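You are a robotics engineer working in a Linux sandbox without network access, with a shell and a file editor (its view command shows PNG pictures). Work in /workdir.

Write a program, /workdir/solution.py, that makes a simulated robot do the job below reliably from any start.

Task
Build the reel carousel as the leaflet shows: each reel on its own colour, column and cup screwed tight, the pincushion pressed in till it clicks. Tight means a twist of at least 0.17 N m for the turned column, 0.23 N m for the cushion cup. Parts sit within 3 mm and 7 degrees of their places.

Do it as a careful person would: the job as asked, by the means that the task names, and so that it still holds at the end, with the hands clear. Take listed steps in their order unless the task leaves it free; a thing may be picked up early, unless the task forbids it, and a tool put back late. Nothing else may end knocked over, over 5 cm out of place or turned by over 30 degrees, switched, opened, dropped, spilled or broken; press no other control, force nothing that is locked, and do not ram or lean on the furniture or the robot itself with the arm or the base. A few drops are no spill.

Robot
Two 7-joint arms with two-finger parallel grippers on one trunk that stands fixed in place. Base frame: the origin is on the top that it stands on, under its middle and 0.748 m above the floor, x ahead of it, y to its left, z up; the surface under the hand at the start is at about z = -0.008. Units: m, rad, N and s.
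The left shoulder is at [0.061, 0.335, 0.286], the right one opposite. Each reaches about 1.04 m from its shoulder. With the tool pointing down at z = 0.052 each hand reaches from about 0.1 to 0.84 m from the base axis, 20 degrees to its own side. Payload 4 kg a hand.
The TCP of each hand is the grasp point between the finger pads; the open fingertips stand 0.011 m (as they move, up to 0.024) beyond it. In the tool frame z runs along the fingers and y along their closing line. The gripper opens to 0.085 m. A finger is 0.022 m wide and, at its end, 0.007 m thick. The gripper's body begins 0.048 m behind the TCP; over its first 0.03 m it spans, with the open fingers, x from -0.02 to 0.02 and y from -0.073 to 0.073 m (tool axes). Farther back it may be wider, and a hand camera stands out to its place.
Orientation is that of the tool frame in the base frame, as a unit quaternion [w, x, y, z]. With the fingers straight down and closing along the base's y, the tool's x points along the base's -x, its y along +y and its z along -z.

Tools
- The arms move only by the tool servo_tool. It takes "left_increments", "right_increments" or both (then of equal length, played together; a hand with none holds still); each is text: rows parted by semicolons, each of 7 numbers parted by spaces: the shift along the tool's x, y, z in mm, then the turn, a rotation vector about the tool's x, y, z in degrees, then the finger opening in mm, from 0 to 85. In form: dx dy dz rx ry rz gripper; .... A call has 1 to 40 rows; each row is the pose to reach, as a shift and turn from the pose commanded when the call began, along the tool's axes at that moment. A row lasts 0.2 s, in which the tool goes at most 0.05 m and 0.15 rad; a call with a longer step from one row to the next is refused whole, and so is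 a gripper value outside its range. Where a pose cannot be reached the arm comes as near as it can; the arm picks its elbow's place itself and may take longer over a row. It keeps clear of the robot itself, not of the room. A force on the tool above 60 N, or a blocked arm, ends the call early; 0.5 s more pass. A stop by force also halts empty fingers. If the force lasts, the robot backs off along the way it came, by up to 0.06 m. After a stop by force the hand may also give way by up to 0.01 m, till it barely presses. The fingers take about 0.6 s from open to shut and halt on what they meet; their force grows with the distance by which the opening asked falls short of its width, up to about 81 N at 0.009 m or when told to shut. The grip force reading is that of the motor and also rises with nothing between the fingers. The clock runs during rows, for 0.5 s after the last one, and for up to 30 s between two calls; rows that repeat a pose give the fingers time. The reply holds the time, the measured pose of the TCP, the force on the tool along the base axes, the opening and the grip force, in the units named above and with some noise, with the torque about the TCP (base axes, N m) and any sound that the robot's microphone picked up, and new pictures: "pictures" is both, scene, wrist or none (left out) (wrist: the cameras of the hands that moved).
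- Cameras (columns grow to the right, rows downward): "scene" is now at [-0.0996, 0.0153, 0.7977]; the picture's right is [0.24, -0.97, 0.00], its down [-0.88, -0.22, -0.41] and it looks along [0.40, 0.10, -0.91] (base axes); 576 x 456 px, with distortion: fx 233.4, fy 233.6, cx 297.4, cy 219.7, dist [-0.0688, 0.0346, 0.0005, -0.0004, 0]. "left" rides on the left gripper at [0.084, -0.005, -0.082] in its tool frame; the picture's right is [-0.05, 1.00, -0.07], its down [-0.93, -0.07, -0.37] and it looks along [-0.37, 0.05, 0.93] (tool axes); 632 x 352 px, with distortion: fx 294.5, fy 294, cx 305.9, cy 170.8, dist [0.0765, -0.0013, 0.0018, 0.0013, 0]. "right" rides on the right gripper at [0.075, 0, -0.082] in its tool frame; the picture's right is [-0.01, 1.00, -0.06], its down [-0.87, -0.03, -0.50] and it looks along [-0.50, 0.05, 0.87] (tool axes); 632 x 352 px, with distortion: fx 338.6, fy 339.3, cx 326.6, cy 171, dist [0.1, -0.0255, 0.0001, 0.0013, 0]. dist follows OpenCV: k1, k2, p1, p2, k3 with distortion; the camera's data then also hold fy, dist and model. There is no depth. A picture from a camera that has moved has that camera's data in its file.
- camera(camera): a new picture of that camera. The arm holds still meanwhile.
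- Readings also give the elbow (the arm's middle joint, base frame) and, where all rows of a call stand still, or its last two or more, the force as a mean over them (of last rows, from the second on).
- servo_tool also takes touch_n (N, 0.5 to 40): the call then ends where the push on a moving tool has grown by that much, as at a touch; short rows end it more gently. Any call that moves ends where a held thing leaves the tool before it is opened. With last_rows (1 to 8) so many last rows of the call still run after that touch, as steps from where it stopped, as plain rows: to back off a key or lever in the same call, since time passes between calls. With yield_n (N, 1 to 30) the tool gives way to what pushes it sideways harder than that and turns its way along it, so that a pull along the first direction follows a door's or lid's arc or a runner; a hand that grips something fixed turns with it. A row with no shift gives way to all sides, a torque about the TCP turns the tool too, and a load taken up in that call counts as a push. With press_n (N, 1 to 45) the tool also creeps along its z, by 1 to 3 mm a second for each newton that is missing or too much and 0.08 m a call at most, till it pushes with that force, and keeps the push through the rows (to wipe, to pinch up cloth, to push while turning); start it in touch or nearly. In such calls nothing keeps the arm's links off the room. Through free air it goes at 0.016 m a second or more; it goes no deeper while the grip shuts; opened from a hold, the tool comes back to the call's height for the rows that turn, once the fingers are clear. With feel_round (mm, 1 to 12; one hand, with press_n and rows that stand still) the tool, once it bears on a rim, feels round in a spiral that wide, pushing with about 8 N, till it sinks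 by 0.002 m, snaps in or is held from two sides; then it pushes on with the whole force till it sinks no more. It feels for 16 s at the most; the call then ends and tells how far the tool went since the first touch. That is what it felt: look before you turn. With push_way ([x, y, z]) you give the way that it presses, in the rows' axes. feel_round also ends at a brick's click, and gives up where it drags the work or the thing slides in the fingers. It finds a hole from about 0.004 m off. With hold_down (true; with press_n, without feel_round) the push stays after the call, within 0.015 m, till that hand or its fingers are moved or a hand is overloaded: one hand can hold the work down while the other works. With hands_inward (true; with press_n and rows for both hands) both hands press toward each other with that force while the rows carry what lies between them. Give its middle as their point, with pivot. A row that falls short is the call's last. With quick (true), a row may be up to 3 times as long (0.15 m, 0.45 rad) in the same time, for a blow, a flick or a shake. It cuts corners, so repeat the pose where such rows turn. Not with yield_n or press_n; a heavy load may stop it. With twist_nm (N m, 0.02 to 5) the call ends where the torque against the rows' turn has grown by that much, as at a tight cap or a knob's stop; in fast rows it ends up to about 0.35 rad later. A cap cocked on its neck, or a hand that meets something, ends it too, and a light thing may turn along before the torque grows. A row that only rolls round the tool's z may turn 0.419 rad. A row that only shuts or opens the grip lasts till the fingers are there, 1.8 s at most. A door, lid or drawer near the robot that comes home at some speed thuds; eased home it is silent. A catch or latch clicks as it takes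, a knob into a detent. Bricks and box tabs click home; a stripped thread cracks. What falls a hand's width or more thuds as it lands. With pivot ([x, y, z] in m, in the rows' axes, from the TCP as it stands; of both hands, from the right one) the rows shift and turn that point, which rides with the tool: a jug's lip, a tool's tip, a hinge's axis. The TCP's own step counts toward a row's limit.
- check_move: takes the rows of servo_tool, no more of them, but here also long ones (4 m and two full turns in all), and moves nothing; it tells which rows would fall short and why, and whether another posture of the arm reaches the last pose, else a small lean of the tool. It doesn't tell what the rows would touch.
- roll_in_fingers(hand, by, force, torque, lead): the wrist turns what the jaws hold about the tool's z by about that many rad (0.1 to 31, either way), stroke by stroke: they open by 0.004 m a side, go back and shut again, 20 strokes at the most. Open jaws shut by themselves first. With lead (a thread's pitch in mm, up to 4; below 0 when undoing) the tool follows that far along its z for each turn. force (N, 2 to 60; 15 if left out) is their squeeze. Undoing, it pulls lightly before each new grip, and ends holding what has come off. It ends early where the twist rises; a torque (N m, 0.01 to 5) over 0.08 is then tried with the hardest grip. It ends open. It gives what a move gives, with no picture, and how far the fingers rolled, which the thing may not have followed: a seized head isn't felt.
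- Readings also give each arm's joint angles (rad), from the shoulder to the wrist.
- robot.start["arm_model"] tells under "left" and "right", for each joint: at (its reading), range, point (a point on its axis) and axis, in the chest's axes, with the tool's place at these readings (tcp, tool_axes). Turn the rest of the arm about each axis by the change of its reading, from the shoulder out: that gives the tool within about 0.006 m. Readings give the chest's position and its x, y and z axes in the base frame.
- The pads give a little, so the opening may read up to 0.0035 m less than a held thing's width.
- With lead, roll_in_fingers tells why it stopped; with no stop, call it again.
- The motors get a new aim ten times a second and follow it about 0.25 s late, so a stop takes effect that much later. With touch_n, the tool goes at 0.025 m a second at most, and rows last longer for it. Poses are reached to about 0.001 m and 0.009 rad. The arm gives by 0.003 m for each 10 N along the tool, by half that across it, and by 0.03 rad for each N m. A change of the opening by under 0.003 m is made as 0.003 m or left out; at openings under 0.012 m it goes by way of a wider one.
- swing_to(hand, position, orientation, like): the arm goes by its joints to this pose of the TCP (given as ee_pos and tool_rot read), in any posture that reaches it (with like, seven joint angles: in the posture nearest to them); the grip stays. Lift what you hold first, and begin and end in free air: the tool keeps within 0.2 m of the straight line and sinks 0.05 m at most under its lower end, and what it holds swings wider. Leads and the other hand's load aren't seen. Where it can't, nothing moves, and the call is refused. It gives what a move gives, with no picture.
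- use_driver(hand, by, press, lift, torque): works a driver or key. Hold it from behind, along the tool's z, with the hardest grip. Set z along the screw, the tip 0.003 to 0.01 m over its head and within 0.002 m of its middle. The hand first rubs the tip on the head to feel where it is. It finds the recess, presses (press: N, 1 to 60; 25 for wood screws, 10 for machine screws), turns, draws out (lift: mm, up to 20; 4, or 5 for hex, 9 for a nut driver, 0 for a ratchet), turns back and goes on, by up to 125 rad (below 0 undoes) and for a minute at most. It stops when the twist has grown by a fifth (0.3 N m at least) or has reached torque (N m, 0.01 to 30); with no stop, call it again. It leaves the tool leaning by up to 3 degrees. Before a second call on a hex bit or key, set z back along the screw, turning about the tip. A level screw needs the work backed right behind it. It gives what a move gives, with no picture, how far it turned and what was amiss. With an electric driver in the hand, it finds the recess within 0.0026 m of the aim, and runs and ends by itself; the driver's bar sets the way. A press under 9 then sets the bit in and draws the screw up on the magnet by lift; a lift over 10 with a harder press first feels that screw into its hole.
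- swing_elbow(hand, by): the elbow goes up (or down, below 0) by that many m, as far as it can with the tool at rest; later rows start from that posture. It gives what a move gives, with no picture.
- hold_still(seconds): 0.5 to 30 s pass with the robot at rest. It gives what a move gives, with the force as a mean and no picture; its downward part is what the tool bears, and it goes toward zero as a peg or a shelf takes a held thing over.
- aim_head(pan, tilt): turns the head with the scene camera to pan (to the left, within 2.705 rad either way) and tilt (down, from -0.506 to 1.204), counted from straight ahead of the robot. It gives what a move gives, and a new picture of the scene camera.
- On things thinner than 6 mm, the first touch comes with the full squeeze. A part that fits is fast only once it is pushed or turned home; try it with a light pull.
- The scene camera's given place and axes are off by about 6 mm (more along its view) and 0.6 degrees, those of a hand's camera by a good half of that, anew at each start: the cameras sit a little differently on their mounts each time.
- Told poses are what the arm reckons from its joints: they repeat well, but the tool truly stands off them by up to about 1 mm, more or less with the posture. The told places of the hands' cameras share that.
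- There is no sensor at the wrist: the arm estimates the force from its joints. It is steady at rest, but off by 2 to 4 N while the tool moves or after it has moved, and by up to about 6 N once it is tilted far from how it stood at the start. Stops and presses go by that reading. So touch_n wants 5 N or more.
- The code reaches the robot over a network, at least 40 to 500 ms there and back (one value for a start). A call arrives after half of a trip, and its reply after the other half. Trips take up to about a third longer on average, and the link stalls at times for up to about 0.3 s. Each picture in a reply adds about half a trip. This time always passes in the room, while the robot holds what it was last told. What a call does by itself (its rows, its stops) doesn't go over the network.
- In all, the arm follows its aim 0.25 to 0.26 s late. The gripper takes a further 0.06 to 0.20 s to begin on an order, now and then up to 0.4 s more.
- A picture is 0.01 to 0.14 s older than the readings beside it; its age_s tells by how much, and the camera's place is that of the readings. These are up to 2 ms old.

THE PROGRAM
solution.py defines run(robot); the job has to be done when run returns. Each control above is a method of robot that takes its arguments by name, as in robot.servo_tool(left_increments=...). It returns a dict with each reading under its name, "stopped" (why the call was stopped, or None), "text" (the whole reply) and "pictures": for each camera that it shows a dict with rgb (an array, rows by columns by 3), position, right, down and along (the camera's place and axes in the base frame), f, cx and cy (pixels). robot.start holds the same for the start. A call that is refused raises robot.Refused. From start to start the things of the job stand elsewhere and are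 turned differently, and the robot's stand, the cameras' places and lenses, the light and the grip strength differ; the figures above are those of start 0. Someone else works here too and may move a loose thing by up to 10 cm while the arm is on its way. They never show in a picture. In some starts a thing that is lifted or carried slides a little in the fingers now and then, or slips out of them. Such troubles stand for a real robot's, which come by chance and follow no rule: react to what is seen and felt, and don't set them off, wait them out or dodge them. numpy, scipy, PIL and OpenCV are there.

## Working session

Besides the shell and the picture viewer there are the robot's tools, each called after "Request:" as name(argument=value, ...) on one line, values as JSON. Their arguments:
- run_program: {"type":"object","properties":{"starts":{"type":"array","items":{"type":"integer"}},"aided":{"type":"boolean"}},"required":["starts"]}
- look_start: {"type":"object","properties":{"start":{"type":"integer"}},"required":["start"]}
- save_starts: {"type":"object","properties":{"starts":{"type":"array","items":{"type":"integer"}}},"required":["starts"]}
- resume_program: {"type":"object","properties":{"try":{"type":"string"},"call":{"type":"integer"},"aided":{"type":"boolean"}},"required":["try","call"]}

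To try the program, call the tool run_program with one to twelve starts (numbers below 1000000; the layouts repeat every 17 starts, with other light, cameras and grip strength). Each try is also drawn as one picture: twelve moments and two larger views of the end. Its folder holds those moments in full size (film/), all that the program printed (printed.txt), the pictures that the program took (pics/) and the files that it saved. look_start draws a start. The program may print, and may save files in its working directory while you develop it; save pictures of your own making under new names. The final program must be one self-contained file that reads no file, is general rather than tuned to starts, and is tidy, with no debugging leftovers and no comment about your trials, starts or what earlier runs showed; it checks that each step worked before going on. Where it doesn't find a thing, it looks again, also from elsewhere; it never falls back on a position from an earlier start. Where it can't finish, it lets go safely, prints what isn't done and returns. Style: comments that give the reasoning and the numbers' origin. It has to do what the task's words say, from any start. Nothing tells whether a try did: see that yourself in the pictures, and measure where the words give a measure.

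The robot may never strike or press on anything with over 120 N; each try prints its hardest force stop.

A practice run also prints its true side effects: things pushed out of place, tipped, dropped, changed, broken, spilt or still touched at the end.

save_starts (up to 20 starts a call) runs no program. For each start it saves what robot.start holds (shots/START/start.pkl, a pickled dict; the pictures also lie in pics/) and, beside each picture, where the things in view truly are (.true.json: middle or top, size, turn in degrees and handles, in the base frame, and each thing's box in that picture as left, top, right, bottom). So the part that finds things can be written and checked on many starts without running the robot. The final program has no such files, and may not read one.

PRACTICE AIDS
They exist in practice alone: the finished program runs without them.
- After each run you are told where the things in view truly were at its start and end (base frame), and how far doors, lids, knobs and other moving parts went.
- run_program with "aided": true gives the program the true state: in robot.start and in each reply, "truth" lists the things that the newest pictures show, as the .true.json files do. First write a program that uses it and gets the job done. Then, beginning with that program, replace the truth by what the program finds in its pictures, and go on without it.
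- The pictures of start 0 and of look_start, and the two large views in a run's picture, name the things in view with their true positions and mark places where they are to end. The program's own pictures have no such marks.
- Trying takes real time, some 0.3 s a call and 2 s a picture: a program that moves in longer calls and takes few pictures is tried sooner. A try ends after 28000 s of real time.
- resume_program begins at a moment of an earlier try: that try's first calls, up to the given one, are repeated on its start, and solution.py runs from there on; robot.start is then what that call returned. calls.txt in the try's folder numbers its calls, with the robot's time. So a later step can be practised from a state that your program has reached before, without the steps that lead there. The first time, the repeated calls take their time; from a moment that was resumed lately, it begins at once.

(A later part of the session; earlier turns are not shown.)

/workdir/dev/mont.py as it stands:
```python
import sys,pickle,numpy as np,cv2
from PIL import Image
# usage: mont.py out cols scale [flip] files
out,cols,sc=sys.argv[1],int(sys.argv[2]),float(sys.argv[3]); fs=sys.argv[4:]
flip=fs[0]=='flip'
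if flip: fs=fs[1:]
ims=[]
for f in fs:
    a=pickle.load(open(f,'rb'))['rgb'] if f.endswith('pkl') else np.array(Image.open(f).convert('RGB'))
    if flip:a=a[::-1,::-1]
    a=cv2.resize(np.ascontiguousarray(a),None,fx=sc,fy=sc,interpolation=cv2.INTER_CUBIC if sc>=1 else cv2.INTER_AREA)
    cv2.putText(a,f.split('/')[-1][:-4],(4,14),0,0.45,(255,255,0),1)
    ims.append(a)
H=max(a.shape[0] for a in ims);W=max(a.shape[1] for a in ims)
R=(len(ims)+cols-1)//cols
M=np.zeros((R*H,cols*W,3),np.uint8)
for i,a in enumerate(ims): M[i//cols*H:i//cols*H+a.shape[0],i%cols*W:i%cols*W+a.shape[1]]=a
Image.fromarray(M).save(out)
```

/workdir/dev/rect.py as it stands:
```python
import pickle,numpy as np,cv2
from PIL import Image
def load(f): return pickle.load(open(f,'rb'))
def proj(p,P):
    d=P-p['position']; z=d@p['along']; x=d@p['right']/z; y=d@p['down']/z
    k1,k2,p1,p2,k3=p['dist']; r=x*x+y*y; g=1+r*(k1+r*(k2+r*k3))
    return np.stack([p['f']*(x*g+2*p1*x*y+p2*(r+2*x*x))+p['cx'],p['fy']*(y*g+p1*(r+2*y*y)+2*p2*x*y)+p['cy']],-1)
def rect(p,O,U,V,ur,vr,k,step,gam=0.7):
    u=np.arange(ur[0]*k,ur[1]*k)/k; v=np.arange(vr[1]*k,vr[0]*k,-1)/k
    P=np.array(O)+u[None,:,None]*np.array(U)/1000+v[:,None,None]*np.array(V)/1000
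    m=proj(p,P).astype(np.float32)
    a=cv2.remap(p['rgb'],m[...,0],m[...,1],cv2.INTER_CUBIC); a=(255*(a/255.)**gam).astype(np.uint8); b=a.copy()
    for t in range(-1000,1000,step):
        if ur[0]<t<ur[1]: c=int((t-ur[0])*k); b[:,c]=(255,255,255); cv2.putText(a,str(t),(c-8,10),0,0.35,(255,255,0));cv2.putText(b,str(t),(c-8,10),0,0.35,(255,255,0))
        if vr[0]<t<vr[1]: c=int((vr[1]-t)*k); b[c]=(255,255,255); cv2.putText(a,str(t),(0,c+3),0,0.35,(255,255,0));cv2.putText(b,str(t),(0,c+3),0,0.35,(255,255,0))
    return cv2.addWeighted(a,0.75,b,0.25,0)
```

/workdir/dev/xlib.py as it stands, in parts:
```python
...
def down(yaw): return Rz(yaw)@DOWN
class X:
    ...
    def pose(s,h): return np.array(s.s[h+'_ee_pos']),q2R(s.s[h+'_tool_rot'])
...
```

Request:
resume_program(try="007_start17", call=46, aided=true)

```text
start 17: the program ran to its end; ended at 397 s after 92 calls; force stops 0; side effects: rc cup is still touched; picture: runs/008_start17/film.png
truly, at the start (base frame, m): carousel base middle [0.384, 0.059, 0.01], turned -83.0 degrees; red cotton reel middle [0.265, -0.079, 0.014], turned 67.0 degrees; reel dowel middle [0.206, 0.407, 0.032], turned -113.0 degrees; blue cotton reel middle [0.174, -0.12, 0.014], turned -153.0 degrees; reel dowel middle [0.226, 0.37, 0.032], turned -7.0 degrees; green cotton reel middle [0.321, -0.308, 0.014], turned -72.0 degrees; reel dowel middle [0.246, 0.333, 0.032], turned -71.0 degrees; white cotton reel middle [0.189, 0.028, 0.014], turned 20.0 degrees; reel dowel middle [0.266, 0.296, 0.032], turned -102.0 degrees; purple cotton reel middle [0.491, -0.233, 0.014], turned -168.0 degrees; reel dowel middle [0.286, 0.258, 0.032], turned 143.0 degrees; black cotton reel middle [0.445, -0.099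, 0.014], turned 172.0 degrees; thimble shelf middle [0.427, 0.296, 0.003], turned 33.0 degrees; steel thimble middle [0.276, -0.164, 0.004], turned -11.0 degrees; steel thimble middle [0.333, -0.18, 0.004], turned 47.0 degrees; turned column middle [0.479, 0.539, 0.009], turned -69.0 degrees
truly, at the end (base frame, m): carousel base middle [0.389, 0.058, 0.01], turned -110.0 degrees; red cotton reel middle [0.37, -0.007, 0.037], turned 67.0 degrees; reel dowel middle [0.206, 0.407, 0.032], turned -113.0 degrees; blue cotton reel middle [0.174, -0.12, 0.014], turned -153.0 degrees; reel dowel middle [0.226, 0.37, 0.032], turned -7.0 degrees; green cotton reel middle [0.321, -0.308, 0.014], turned -72.0 degrees; reel dowel middle [0.246, 0.333, 0.032], turned -71.0 degrees; white cotton reel middle [0.189, 0.028, 0.014], turned 20.0 degrees; reel dowel middle [0.266, 0.296, 0.032], turned -102.0 degrees; purple cotton reel middle [0.491, -0.233, 0.014], turned -168.0 degrees; reel dowel middle [0.286, 0.258, 0.032], turned 143.0 degrees; black cotton reel middle [0.445, -0.099, 0.014], turned 172.0 degrees; thimble shelf middle [0.427, 0.296, 0.003], turned 33.0 degrees; steel thimble middle [0.276, -0.164, 0.004], turned -11.0 degrees; steel thimble middle [0.333, -0.18, 0.004], turned 47.0 degrees; turned column middle [0.389, 0.058, 0.08], turned 115.0 degrees
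, -0.007, 0.037] 67.0 0 [0.015, 0.059]
pick t 339.1 p [0.3511, 0.2542, 0.16] hd 1.385 F [-0.8, -0.6, 0.0] M [0.07, -0.15, 0.15] w 0.0221 gf 0.0 
shelf touch t 344.7 p [0.3724, 0.1145, 0.1902] hd 1.283 F [0.3, 0.9, 0.6] M [-0.12, 0.16, 0.13] w 0.0221 gf 0.0 left hand out of reach, approached as far as the arm can: row 1 (row 1: joint 6, 7 at its end (1 is at the shoulder); short by 0.03 m and 0.035 rad)
shelf feel t 357.4 p [0.3732, 0.1124, 0.1096] hd 1.281 F [-0.7, 0.8, 2.2] M [0.0, -0.18, 0.2] w 0.0221 gf 0.0 
   TRUTH thimble shelf [0.427, 0.296, 0.003] 33.0 0 [-0.008, 0.015]
pick t 368.0 p [0.3822, -0.1637, 0.0203] hd -0.499 F [-0.3, 0.6, 1.2] M [-0.07, -0.06, 0.36] w 0.0439 gf 18.4 
cup touch t 378.4 p [0.3848, -0.0114, 0.24] hd 2.232 F [-0.6, 0.0, 0.3] M [0.01, -0.14, 0.18] w 0.0439 gf 18.4 right hand out of reach, approached as far as the arm can: row 1 (row 1: the arm would meet the other arm; short by 0.02 m and 0.122 rad)
cup feel t 391.6 p [0.3851, -0.0111, 0.2196] hd 2.232 F [0.2, 0.7, 1.4] M [-0.15, 0.12, 0.33] w 0.0439 gf 18.3 right hand out of reach, approached as far as the arm can: row 2, 3 (row 2: the arm would meet the robot's body; short by 0.0 m and 0.0 rad)
turn t 392.6 p [0.3851, -0.0111, 0.2196] hd 2.232 F [0.2, 0.6, 1.3] M [-0.12, 0.12, 0.32] w 0.0439 gf 18.1 right hand out of reach, approached as far as the arm can: row 1 (row 1: the arm would meet the robot's body; short by 0.0 m and 0.175 rad)
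turn t 393.5 p [0.3851, -0.0111, 0.2196] hd 2.232 F [0.2, 0.6, 1.3] M [-0.12, 0.11, 0.33] w 0.0439 gf 18.3 right hand out of reach, approached as far as the arm can: row 1 (row 1: the arm would meet the robot's body; short by 0.0 m and 0.175 rad)
turn t 394.4 p [0.3851, -0.0111, 0.2196] hd 2.232 F [0.2, 0.6, 1.3] M [-0.13, 0.12, 0.33] w 0.0439 gf 17.8 right hand out of reach, approached as far as the arm can: row 1 (row 1: the arm would meet the robot's body; short by 0.0 m and 0.175 rad)
turn t 395.4 p [0.3851, -0.0111, 0.2196] hd 2.232 F [0.1, 0.7, 1.4] M [-0.13, 0.11, 0.33] w 0.0439 gf 18.4 right hand out of reach, approached as far as the arm can: row 1 (row 1: the arm would meet the robot's body; short by 0.0 m and 0.175 rad)
turn t 396.4 p [0.3851, -0.0111, 0.2196] hd 2.232 F [0.1, 0.6, 1.3] M [-0.12, 0.11, 0.33] w 0.0439 gf 18.5 right hand out of reach, approached as far as the arm can: row 1 (row 1: the arm would meet the robot's body; short by 0.0 m and 0.175 rad)
   TRUTH thimble shelf [0.427, 0.296, 0.003] 33.0 0 [-0.008, 0.015]
```

```bash
cd /workdir; head -22 runs/008*/printed.txt | cut -c1-400
```

```text
pick t 231.9 p [0.3498, 0.2634, 0.2368] hd 1.439 F [1.0, 0.1, 1.6] M [0.06, 0.12, 0.12] w 0.0021 gf 0.0 
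dowelT touch t 236.9 p [0.3529, 0.238, 0.2128] hd 1.383 F [0.0, -0.2, 0.9] M [0.18, 0.09, 0.05] w 0.0021 gf 0.1 left hand out of reach, approached as far as the arm can: row 1 (row 1: joint 6, 7 at its end (1 is at the shoulder); short by 0.031 m and 0.087 rad)
dowelT feel t 249.6 p [0.3539, 0.2465, 0.1881] hd 1.383 F [0.6, 1.4, -0.8] M [-0.14, 0.12, 0.15] w 0.0021 gf 0.0 left hand out of reach, approached as far as the arm can: row 3 (row 3: joint 6, 7 at its end (1 is at the shoulder); short by 0.0 m and 0.0 rad)
dowelT press20 t 250.7 p [0.353, 0.2497, 0.1772] hd 1.383 F [1.4, -2.3, 1.9] M [0.36, 0.27, 0.09] w 0.0021 gf 0.1 left hand out of reach, approached as far as the arm can: row 2 (row 2: joint 6, 7 at its end (1 is at the shoulder); short by 0.0 m and 0.0 rad)
dowelT press30 t 251.8 p [0.3519, 0.2522, 0.1686] hd 1.383 F [1.6, 1.0, -0.6] M [-0.09, 0.13, 0.07] w 0.0021 gf 0.1 left hand out of reach, approached as far as the arm can: row 2 (row 2: joint 6, 7 at its end (1 is at the shoulder); short by 0.0 m and 0.0 rad)
dowelT press40 t 252.9 p [0.3514, 0.2546, 0.1611] hd 1.383 F [-0.7, -0.8, 1.2] M [0.19, -0.19, 0.16] w 0.0021 gf 0.0 left hand out of reach, approached as far as the arm can: row 2 (row 2: joint 6, 7 at its end (1 is at the shoulder); short by 0.0 m and 0.0 rad)
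pick t 264.0 p [0.2761, 0.182, 0.213] hd 0.483 F [-0.4, -6.0, 1.7] M [0.74, -0.28, -0.25] w 0.0023 gf 0.1 
dowel touch t 274.4 p [0.3654, -0.0092, 0.0656] hd -1.708 F [-0.4, 0.4, 0.9] M [-0.04, 0.02, 0.29] w 0.0023 gf 0.0 
dowel feel t 293.8 p [0.3726, -0.0034, 0.0365] hd -1.708 F [-1.9, -0.8, 11.6] M [-0.17, -0.02, 0.16] w 0.0005 gf 1.9 the right tool went since the first touch: [0.0059, 0.0049, -0.0016]
dowel press20 t 295.7 p [0.3728, -0.0029, 0.0354] hd -1.708 F [-3.5, -1.5, 19.5] M [-0.28, 0.04, 0.15] w 0.0 gf 20.4 
dowel press30 t 297.6 p [0.3728, -0.0029, 0.0352] hd -1.708 F [-5.6, -3.8, 29.8] M [-0.36, 0.11, 0.16] w 0.0 gf 20.9 
dowel press40 t 299.5 p [0.3728, -0.0029, 0.0351] hd -1.708 F [-7.7, -6.1, 40.3] M [-0.42, 0.17, 0.16] w 0.0 gf 21.2 
pull t 301.0 p [0.3728, -0.0029, 0.0352] hd -1.705 F [-7.0, -4.9, 36.1] M [-0.47, 0.1, 0.03] w 0.0 gf 20.5 
   TRUTH carousel base [0.389, 0.058, 0.01] -110.0 0 [-0.008, 0.027]
   TRUTH reel dowel [0.206, 0.407, 0.032] -113.0 0 [-0.002, 0.066]
   TRUTH reel dowel [0.226, 0.37, 0.032] -7.0 0 [-0.002, 0.066]
   TRUTH reel dowel [0.246, 0.333, 0.032] -71.0 0 [-0.002, 0.066]
   TRUTH reel dowel [0.266, 0.296, 0.032] -102.0 0 [-0.002, 0.066]
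   TRUTH reel dowel [0.286, 0.258, 0.032] 143.0 0 [-0.002, 0.066]
pick t 312.9 p [0.2645, -0.0789, 0.035] hd -1.700 F [0.4, 0.2, 1.3] M [-0.05, -0.05, 0.39] w 0.0335 gf 17.9 
reel touch t 321.0 p [0.3658, -0.0084, 0.0582] hd -1.700 F [0.3, 0.7, 1.8] M [-0.16, 0.07, 0.29] w 0.0335 gf 18.0 
reel feel t 329.4 p [0.3699, -0.0074, 0.0493] hd -1.692 F [-0.2, 1.1, 3.3] M [-0.25, 0.02, 0.15] w 0.0335 gf 18.8 the right tool went since the first touch: [0.004, 0.0005, -0.0077] | stopped in row 3 (right hand): it sank and bears again, or is held from two sides; the commanded pose is now the measured one
```

```bash
cd /workdir
cat > dev/t1.py <<'E'
import sys; sys.path.insert(0,'dev')
from rect import *
ims=[]
for s in [0,1,4,5,9,10,12,14,15,16,2,13]:
    p=load(f'shots/{s}/start.pkl')['pictures']['scene']
    a=np.log(cv2.GaussianBlur(p['rgb'].astype(np.float32),(0,0),1.0)+8)
    c=np.stack([a[...,0]-a[...,1],a[...,2]-a[...,1]],-1)
    X,Y=np.meshgrid(np.arange(0.1,0.45,0.01),np.arange(-0.3,0.3,0.01)); uv=proj(p,np.stack([X,Y,0*X],-1)).reshape(-1,2).round().astype(int)
    uv=uv[(uv[:,0]<576)&(uv[:,1]<456)]
    m=np.median(c[uv[:,1],uv[:,0]],0); print(s,m)
    d=c-m
    v=np.stack([128+d[...,0]*350,128+0*d[...,0],128+d[...,1]*350],-1).clip(0,255).astype(np.uint8)
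    v[np.linalg.norm(d,axis=-1)<0.09,1]=220
    ims.append(cv2.resize(v,None,fx=0.7,fy=0.7))
Image.fromarray(np.vstack([np.hstack(ims[i:i+4]) for i in(0,4,8)])).save('dev/a.png')
E
python3 dev/t1.py
```

```text
0 [-0.19252467 -0.01735663]
1 [-0.16135335 -0.1645515 ]
4 [-0.23912549 -0.0768652 ]
5 [-0.09828687 -0.16488338]
9 [-0.1627419  -0.04402971]
10 [-0.08472657 -0.10254025]
12 [-0.22194457 -0.02152634]
14 [-0.13131714  0.01197529]
15 [ 0.06410909 -0.14573073]
16 [-0.11503482 -0.05703855]
2 [-0.08652353 -0.11003494]
13 [-0.13876367 -0.02510452]
```

View /workdir/dev/a.png

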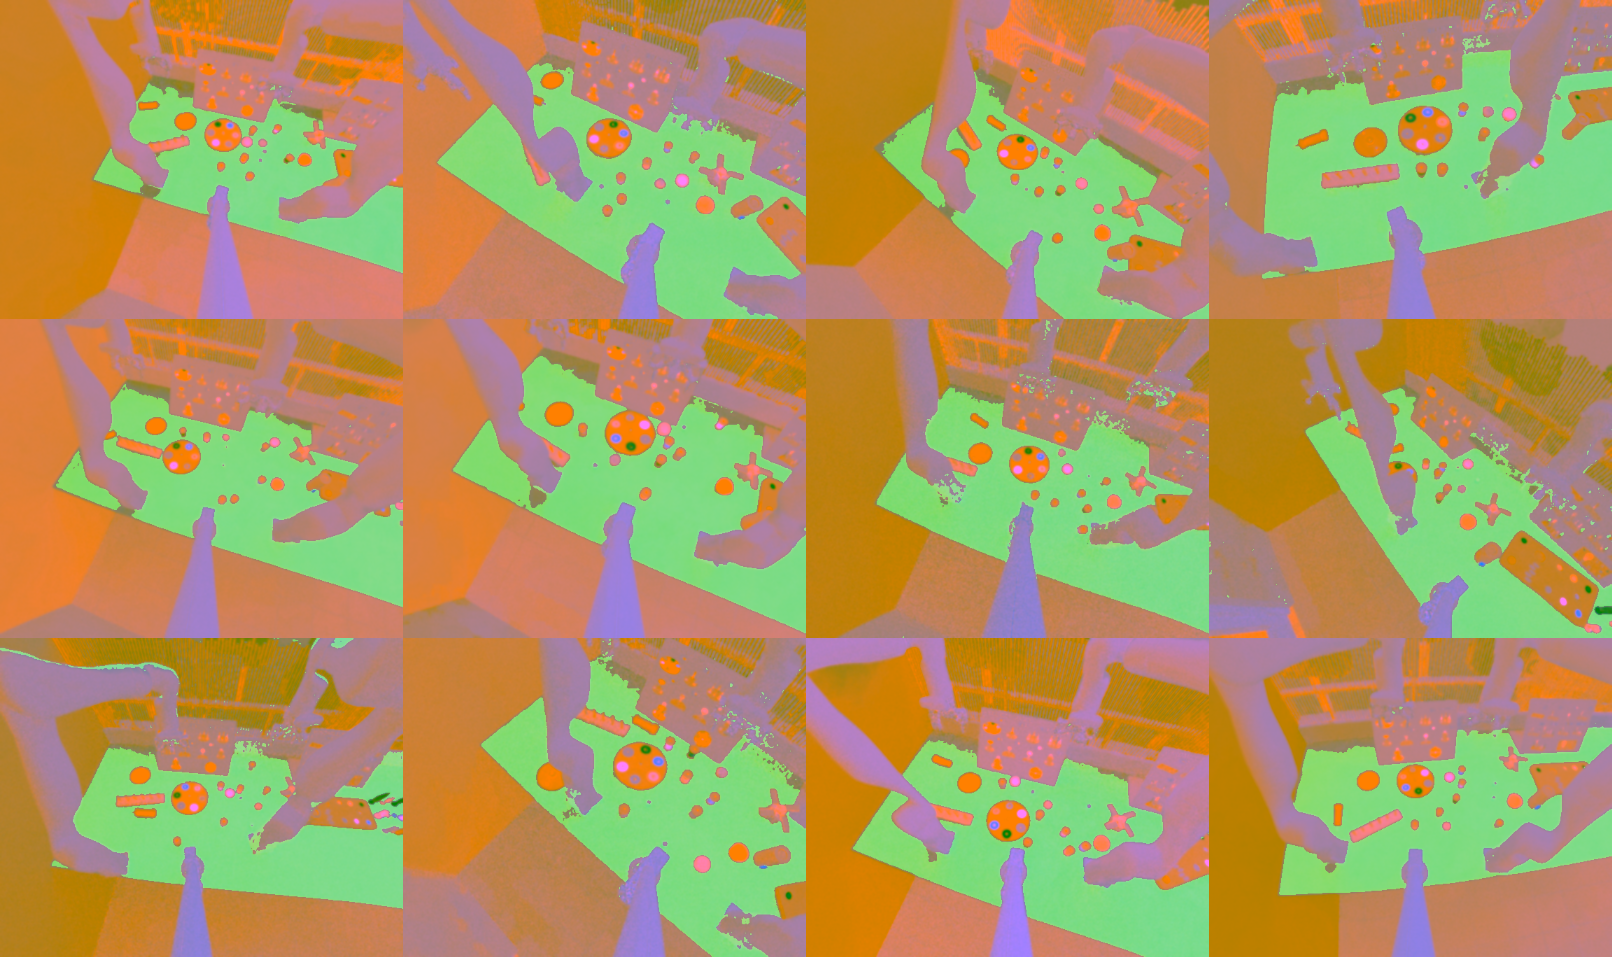

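```bash
mkdir -p /workdir/dev/src && cd /workdir/dev/src && cat > a_head.py <<'E'
"""Builds the reel carousel in the leaflet's order.

Column, six dowels, six reels, thimble shelf, cushion cup, pincushion, two thimbles.

Every part is a solid of revolution, so one outline model serves to find it, to measure
it and to keep the hand clear of it. The hand cameras are calibrated on the carousel's
base, which also gives the table's height and the kit's size. Each part is looked at just
before it is gripped, looked at in the fingers, set in by feel and looked at in its place.
Lengths are in m, angles in rad and forces in N, unless a comment says mm.
"""
from collections import namedtuple

import cv2
import numpy as np
from scipy import ndimage
from scipy.optimize import least_squares, linear_sum_assignment
from scipy.spatial.transform import Rotation

MM = 0.001
UP = np.array([0.0, 0.0, 1.0])


class Trouble(Exception):
    """A step did not work; it may be tried again after a new look."""


def wrap(angle):
    return (angle + np.pi) % (2 * np.pi) - np.pi


def norm(v):
    return np.sqrt((v * v).sum(-1))


def unit(v):
    return v / np.maximum(norm(v), 1e-12)[..., None]


def level(angle):
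    """The level unit vector(s) at this bearing."""
    return np.stack([np.cos(angle), np.sin(angle), np.zeros_like(angle)], -1)


def bearing(v):
    return float(np.arctan2(v[1], v[0]))


def turn_y(angle):
    c, s = np.cos(angle), np.sin(angle)
    return np.array([[c, 0, s], [0, 1, 0], [-s, 0, c]])


def turn_z(angle):
    c, s = np.cos(angle), np.sin(angle)
    return np.array([[c, -s, 0], [s, c, 0], [0, 0, 1]])


def turn_by(vector):
    return cv2.Rodrigues(np.asarray(vector, float))[0]


def around(count):
    return np.arange(count) * (2 * np.pi / count)


E
cat > b_robot.py <<'E'
# ---------------------------------------------------------------- the robot's build

SIDE = {"left": 1, "right": -1}
# From robot.start["arm_model"]: shoulder, elbow and wrist are as good as points, and the
# right arm mirrors the left one.
SHOULDER = {hand: np.array([0.06, 0.33 * side, 0.286]) for hand, side in SIDE.items()}
UPPER_ARM, FOREARM, WRIST_TO_TCP = 0.4208, 0.3144, 0.3095
WIDE_OPEN = 85 * MM


class Pose(namedtuple("Pose", "at heading lean")):
    """A tool pose whose jaws close along a level line.

    heading is the bearing of the camera's side of the hand; lean tips the wrist that way.
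    """

    @property
    def axes(self):
        return turn_z(self.heading) @ turn_y(self.lean) * [1, -1, -1]

    @property
    def wrist(self):
        return self.at - WRIST_TO_TCP * self.axes[:, 2]

    def shifted(self, by):
        return self._replace(at=self.at + by)


def posture(hand, pose):
    """The elbow of the elbow-up posture, and how far (rad) the joints stay from trouble."""
    reach = pose.wrist - SHOULDER[hand]
    span = np.clip(norm(reach), 0.12, UPPER_ARM + FOREARM - 1e-4)
    bend = np.arccos((span**2 - UPPER_ARM**2 - FOREARM**2) / (2 * UPPER_ARM * FOREARM))
    pitch = np.arctan2(norm(reach[:2]), reach[2]) - np.arcsin(FOREARM * np.sin(bend) / span)
    plane = turn_z(bearing(reach))
    elbow = SHOULDER[hand] + UPPER_ARM * plane @ turn_y(pitch)[:, 2]
    rest = (plane @ turn_y(pitch + bend)).T @ pose.axes
    twist, nod = np.arctan2(rest[1, 2], rest[0, 2]), np.arccos(np.clip(rest[2, 2], -1, 1))
    roll = np.arctan2(-rest[2, 1], rest[2, 0])
    # The joints end at 2.53 (elbow), 2.04 (nod) and 3.05 (roll). A straight elbow or wrist
    # is singular, and a forearm twisted past 2.2 is about to flip the wrist over.
    return elbow, min(2 * (2.53 - bend), bend - 0.2, 2.04 - nod, nod - 0.1,
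                      3.05 - abs(roll), 2.2 - abs(twist))


def fingertip(opening):
    """How far the tips stand beyond the TCP: they swing on 57 mm links, from 11 to 24 mm."""
    return np.sqrt(0.057**2 - (opening / 2 - 0.006) ** 2) - 0.0328


def hand_balls(opening):
    """The hand as balls (x, y, z, radius) in the tool frame, from side views of it, in mm."""
    half, tip, part = opening / 2 / MM, fingertip(opening) / MM, opening / WIDE_OPEN
    side = [(x, half + 3.5, tip - 4, 4) for x in (-8, 0, 8)]
    side += [(x, half + 7, tip - up, 6.5) for x in (-5, 5) for up in (12, 23, 34)]
    side += [(0, half + 8 + 10 * part, tip - 48, 13), (0, 36 + 22 * part, -48, 17),
             (0, 48 + 10 * part, -72, 19), (0, 18, -70, 22),
             (78, 8, -101, 24), (58, 25, -152, 24)]
    middle = [(-43, 0, -101, 21)] + [(0, 0, -back, 43) for back in (128, 170, 215, 260)]
    return np.vstack([side, np.multiply(side, [1, -1, 1, 1]), middle]) * MM


def rod(start, end, radius, count):
    return np.c_[np.linspace(start, end, count), np.full(count, radius)]


def placed(balls, at, axes):
    return np.c_[at + balls[:, :3] @ axes.T, balls[:, 3]]


def gap(balls, others):
    """The least distance between two sets of balls."""
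    apart = norm(balls[:, None, :3] - others[None, :, :3])
    return (apart - balls[:, None, 3] - others[None, :, 3]).min()


def stand_balls(hand):
    top = SHOULDER[hand]
    return np.vstack([rod(top * [1, 1, 0], top, 0.049, 14), np.r_[top, 0.07]])


# The camera mast as the hand cameras show it: pedestal, foot plate and backward leaning pole.
MAST = np.vstack([rod([0, 0, 0], [0, 0, 0.06], 0.05, 4),
                  rod([-0.06, 0, 0.1], [0.06, 0, 0.1], 0.03, 7),
                  rod([0, 0, 0.12], [-0.2, 0, 0.75], 0.028, 24),
                  [-0.13, 0, 0.8, 0.08]])


E
cat > d_view.py <<'E'
# ---------------------------------------------------------------- pictures

class Camera:
    """A pinhole with OpenCV's distortion, at a place and with axes (right, down, along)."""

    def __init__(self, lens, at, axes):
        self.lens, self.at, self.axes = lens, at, axes
        self.height, self.width = lens["rgb"].shape[:2]

    def project(self, points):
        """Pixels (column, row); far outside the picture for what the lens cannot see."""
        lens = self.lens
        q = (points - self.at) @ self.axes
        depth = np.maximum(q[..., 2], 1e-4)
        x, y = q[..., 0] / depth, q[..., 1] / depth
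        k1, k2, p1, p2, k3 = lens.get("dist", np.zeros(5))
        # Beyond the picture's corners the polynomial folds back, so it is held there.
        r2 = np.minimum(x * x + y * y, 0.3 * (self.width**2 + self.height**2) / lens["f"] ** 2)
        gain = 1 + r2 * (k1 + r2 * (k2 + r2 * k3)) + np.clip(2 * (p1 * y + p2 * x), -0.1, 0.1)
        return np.stack([lens["f"] * (x * gain + p2 * r2) + lens["cx"],
                         lens.get("fy", lens["f"]) * (y * gain + p1 * r2) + lens["cy"]], -1)


class View(Camera):
    """One picture, with a mask of the pixels that the robot itself does not cover."""

    def __init__(self, picture, correction):
        axes = np.c_[picture["right"], picture["down"], picture["along"]]
        self.told = np.array(picture["position"]), Rotation.from_matrix(axes).as_matrix()
        super().__init__(picture, *self.told)
        self.correct(correction)
        self.image = cv2.GaussianBlur(np.float32(picture["rgb"]), (0, 0), 0.7)
        # Ratios of the channels hardly change with shade or exposure.
        logs = np.log(cv2.GaussianBlur(self.image, (0, 0), 0.7) + 8)
        self.tint = np.ascontiguousarray(logs[..., ::2] - logs[..., 1:2])
        self.light = logs.mean(-1)
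        self.clear = np.ones((self.height, self.width), np.uint8)

    def correct(self, correction):
        """Shifts and turns the camera, in its own axes, from where it was told to be."""
        at, axes = self.told
        self.at, self.axes = at + axes @ correction[:3], axes @ turn_by(correction[3:])

    def cover(self, points):
        """Masks the convex body with these corners."""
        pixels = np.clip(self.project(points), -3000, 3000)
        cv2.fillConvexPoly(self.clear, cv2.convexHull(np.int32(pixels.round())), 0)

    def cover_balls(self, balls):
        spokes = level(around(10))
        for ball in balls[(balls[:, :3] - self.at) @ self.axes[:, 2] > 2 * balls[:, 3]]:
            ray = unit(ball[:3] - self.at)
            across = unit(np.cross(ray, self.axes[:, 0]))
            self.cover(ball[:3] + 1.15 * ball[3] * spokes @ [across, np.cross(ray, across), ray])

    def cover_fingers(self, at, axes, opening, margin):
        half, tip = opening / 2, fingertip(opening)
        pad = [(0.011, half - margin, tip + margin), (0.011, half + 0.008 + margin, tip + margin),
               (0.011, half + 0.013 + margin, tip - 0.005), (0.011, half - margin, tip - 0.04),
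               (0.011, half + 0.014 + margin, tip - 0.04)]
        links = [(0.019, half + 0.002, tip - 0.036), (0.014, half + 0.033, tip - 0.036),
                 (0.019, 0.008, -0.06), (0.019, 0.075, -0.06)]
        for body in (pad, links):
            for side in (-1, 1):
                corners = [(s * (x + margin), side * y, z) for x, y, z in body for s in (-1, 1)]
                self.cover(at + np.array(corners) @ axes.T)

    def sample(self, image, pixels):
        """The image's values at these pixels, zero outside."""
        grid = np.float32(np.clip(pixels, -9, 3000))
        rows = grid.reshape(-1, grid.shape[-2], 2)
        if not rows.size:
            return np.zeros(pixels.shape[:-1] + image.shape[2:], image.dtype)
        values = cv2.remap(image, rows, None, cv2.INTER_LINEAR)
        return values.reshape(pixels.shape[:-1] + image.shape[2:])

    def shows(self, pixels):
        return self.sample(np.float32(self.clear), pixels) > 0.99

    def find_table(self, tint=None):
        """Marks the table's pixels, and takes colours as relative to the table's from here on.

        Without a tint from an earlier picture of the same camera, the table is the
        commonest colour on the plane in front of the robot.
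        """
        x, y = np.meshgrid(np.arange(0.05, 0.5, 0.01), np.arange(-0.7, 0.7, 0.01))
        pixels = self.project(np.stack([x, y, 0 * x], -1))
        if tint is None:
            tints = self.sample(self.tint, pixels)[self.shows(pixels)]
            some = tints[:: len(tints) // 200 + 1]
            tint = some[(norm(some[:, None] - tints) < 0.05).sum(1).argmax()]
        near = (norm(self.tint - tint) < 0.09) & (self.clear > 0)
        enough = near.sum() > 2000
        self.table_tint = np.median(self.tint[near], 0) if enough else tint
        self.tint -= self.table_tint
        self.light -= np.median(self.light[near] if enough else self.light)
        table = np.uint8((norm(self.tint) < 0.09) & (self.light > -0.7)) & self.clear
        self.table = cv2.medianBlur(table, 3)


E
cat > g_room.py <<'E'
# ---------------------------------------------------------------- the room

class Room:
    """Walls, and whatever stands on the table without being a known part of the kit.

    A sight line that ends on bare table is empty, so each picture carves free space out of
    a stack of level grids.
    """

    CELL = 0.005
    LOW = np.array([-0.25, -1.3])
    SHAPE = (250, 540)
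    # Floors of the layers; the last value is above the leaflets, the tallest things here.
    LEVELS = np.array([0, 0.02, 0.04, 0.065, 0.09, 0.12, 0.16, 0.2, 0.25, 0.3])
    CARVED = 7

    def __init__(self):
        self.cells = np.float32(self.LOW + self.CELL * np.moveaxis(np.indices(self.SHAPE), 0, -1))
        self.free = np.zeros((len(self.LEVELS) - 1,) + self.SHAPE, bool)
        self.floor = -0.005
        self.walls, self.top, self.distances = [], None, None

    def carve(self, view, reach, erode):
        table = cv2.erode(view.table, np.ones((erode, erode), np.uint8))
        box = self.index(view.at[:2] + np.array([[-reach, -reach], [reach, reach]]))
        window = slice(*box[0]), slice(*box[1])
        cells = self.cells[window]
        for free, height in zip(self.free, self.LEVELS[:self.CARVED]):
            points = np.dstack([cells, np.full(cells.shape[:2], self.floor + height, np.float32)])
            free[window] |= view.sample(table, view.project(points)) > 0

    def index(self, points):
        index = np.int32((points[..., :2] - self.LOW) / self.CELL + 0.5)
        return tuple(np.moveaxis(np.clip(index, 0, np.subtract(self.SHAPE, 1)), -1, 0))

    def find_walls(self):
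        """The table's front edge gives its axes; walls stand along its other edges."""
        seen = ndimage.binary_opening(self.free[0], np.ones((7, 7)))
        labels, count = ndimage.label(seen)
        large = np.bincount(labels.ravel()) * self.CELL**2 > 0.008
        points = self.cells[seen & large[labels]]
        hull = cv2.approxPolyDP(cv2.convexHull(points), 0.008, True)[:, 0]
        edges = np.roll(hull, -1, 0) - hull
        middles = hull + edges / 2
        at_front = (middles[:, 0] < 0.25) & (middles[:, 0] > self.LOW[0] + 0.02)
        edge = edges[(np.abs(edges[:, 1]) * at_front).argmax()]
        along = unit(edge) * np.sign(edge[1])
        back = np.array([along[1], -along[0]])
        self.walls = [(way, (points @ way).max()) for way in (along, -along, back)]
        self.top = self.cells @ back > (points @ back).min()
        for way, limit in self.walls:
            self.top &= self.cells @ way < limit

    def rebuild(self, known):
        """Works out the distance to foreign things in each layer; known are balls to leave out."""
        taken = np.uint8(self.top & ~self.free[0])
        for ball in known:
            row, column = self.index(ball)
            cv2.circle(taken, (int(column), int(row)), int((ball[3] + 0.014) / self.CELL), 0, -1)
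        taken = ndimage.binary_opening(taken, np.ones((4, 4)))
        # What hides the table right up to the back is a leaflet; it rises by 1.4 in 1.
        bare = ndimage.binary_opening(self.top & ~taken, np.ones((4, 4)))
        hidden = np.cumsum(bare[::-1], 0)[::-1] == 0
        ramp = 1.5 * self.CELL * np.cumsum(hidden & self.top, 0)
        # Its upper corners, like the windmill's sails, stand out beyond the footprint.
        ramp = np.maximum(ramp, ndimage.maximum_filter1d(ramp, 15, 1) - 0.06)
        things = taken & ~hidden
        spread = cv2.distanceTransform(np.uint8(~things), cv2.DIST_L2, 3) * self.CELL
        self.distances = []
        for layer, (free, height) in enumerate(zip(self.free, self.LEVELS)):
            full = ramp > height
            if layer < self.CARVED:
                full |= spread <= min(height, 0.04)
            self.distances.append(cv2.distanceTransform(np.uint8(free | ~full), cv2.DIST_L2, 5))
        self.distances = np.stack(self.distances, -1) * self.CELL

    def wall_gap(self, balls):
        return min((limit - balls[:, :2] @ way - balls[:, 3]).min() for way, limit in self.walls)

    def thing_gap(self, balls):
        above = np.maximum(balls[:, 2:3] - self.floor - self.LEVELS[1:], 0)
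        return (np.hypot(self.distances[self.index(balls)], above).min(1) - balls[:, 3]).min()


E
cd /workdir; cat > dev/t2.py <<'E'
import pickle,time
exec(''.join(open(f'dev/src/{n}.py').read() for n in('a_head','b_robot','d_view','g_room')))
from PIL import Image
ims=[]
for s in range(17):
    d=pickle.load(open(f'shots/{s}/start.pkl','rb'))
    t=time.time()
    v=View(d['pictures']['scene'],np.zeros(6))
    for h in SIDE:
        q=d[h+'_tool_rot'];R=Rotation.from_quat(q[1:]+q[:1]).as_matrix();p=np.array(d[h+'_ee_pos']);e=d[h+'_elbow']
        v.cover_balls(np.vstack([placed(hand_balls(.085),p,R),rod(SHOULDER[h],e,.055,10),rod(e,p-.31*R[:,2],.05,9),stand_balls(h)]))
    v.cover_balls(MAST)
    v.find_table(); r=Room(); r.carve(v,2,2); r.find_walls(); t1=time.time()-t; r.rebuild(MAST[:4]); 
    print(s,[(round(np.degrees(bearing(w))),round(float(l),3)) for w,l in r.walls],round(t1,2),round(time.time()-t,2))
    H=((r.distances==0)*r.LEVELS[1:]).max(-1)
    im=np.dstack([H/0.3*255,r.top*60+r.free[0]*80,(H>0)*120]).astype(np.uint8)[::-1,::-1]
    if s in(0,1,3,14,15,16): ims.append(np.vstack([im,cv2.resize((v.image*(0.5+0.5*v.clear[...,None])).astype(np.uint8),(540,400))[:330]]))
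Image.fromarray(np.vstack([np.hstack(ims[:3]),np.hstack(ims[3:])])).save('dev/a.png')
E
python3 dev/t2.py
```

```text
0 [(89, 0.636), (-91, 0.88), (-1, 0.66)] 0.16 0.18
1 [(94, 0.912), (-86, 0.447), (4, 0.63)] 0.1 0.12
2 [(83, 0.693), (-97, 0.772), (-7, 0.626)] 0.09 0.11
3 [(89, 0.494), (-91, 0.852), (-1, 0.632)] 0.1 0.11
4 [(81, 0.855), (-99, 0.43), (-9, 0.643)] 0.09 0.1
5 [(78, 0.465), (-102, 1.067), (-12, 0.689)] 0.1 0.11
6 [(93, 0.491), (-87, 0.899), (3, 0.651)] 0.1 0.11
7 [(96, 0.795), (-84, 0.598), (6, 0.65)] 0.09 0.11
8 [(88, 0.766), (-92, 0.75), (-2, 0.705)] 0.1 0.12
9 [(85, 0.748), (-95, 0.853), (-5, 0.688)] 0.09 0.11
10 [(90, 0.715), (-90, 0.72), (0, 0.651)] 0.09 0.11
11 [(104, 0.6), (-76, 1.282), (14, 0.653)] 0.1 0.11
12 [(87, 0.658), (-93, 0.838), (-3, 0.619)] 0.1 0.11
13 [(98, 0.552), (-82, 1.281), (8, 0.718)] 0.1 0.11
14 [(89, 1.148), (-91, 0.391), (-1, 0.642)] 0.09 0.11
15 [(76, 0.645), (-104, 1.198), (-14, 0.697)] 0.09 0.11
16 [(90, 0.846), (-90, 0.454), (0, 0.661)] 0.11 0.14
```

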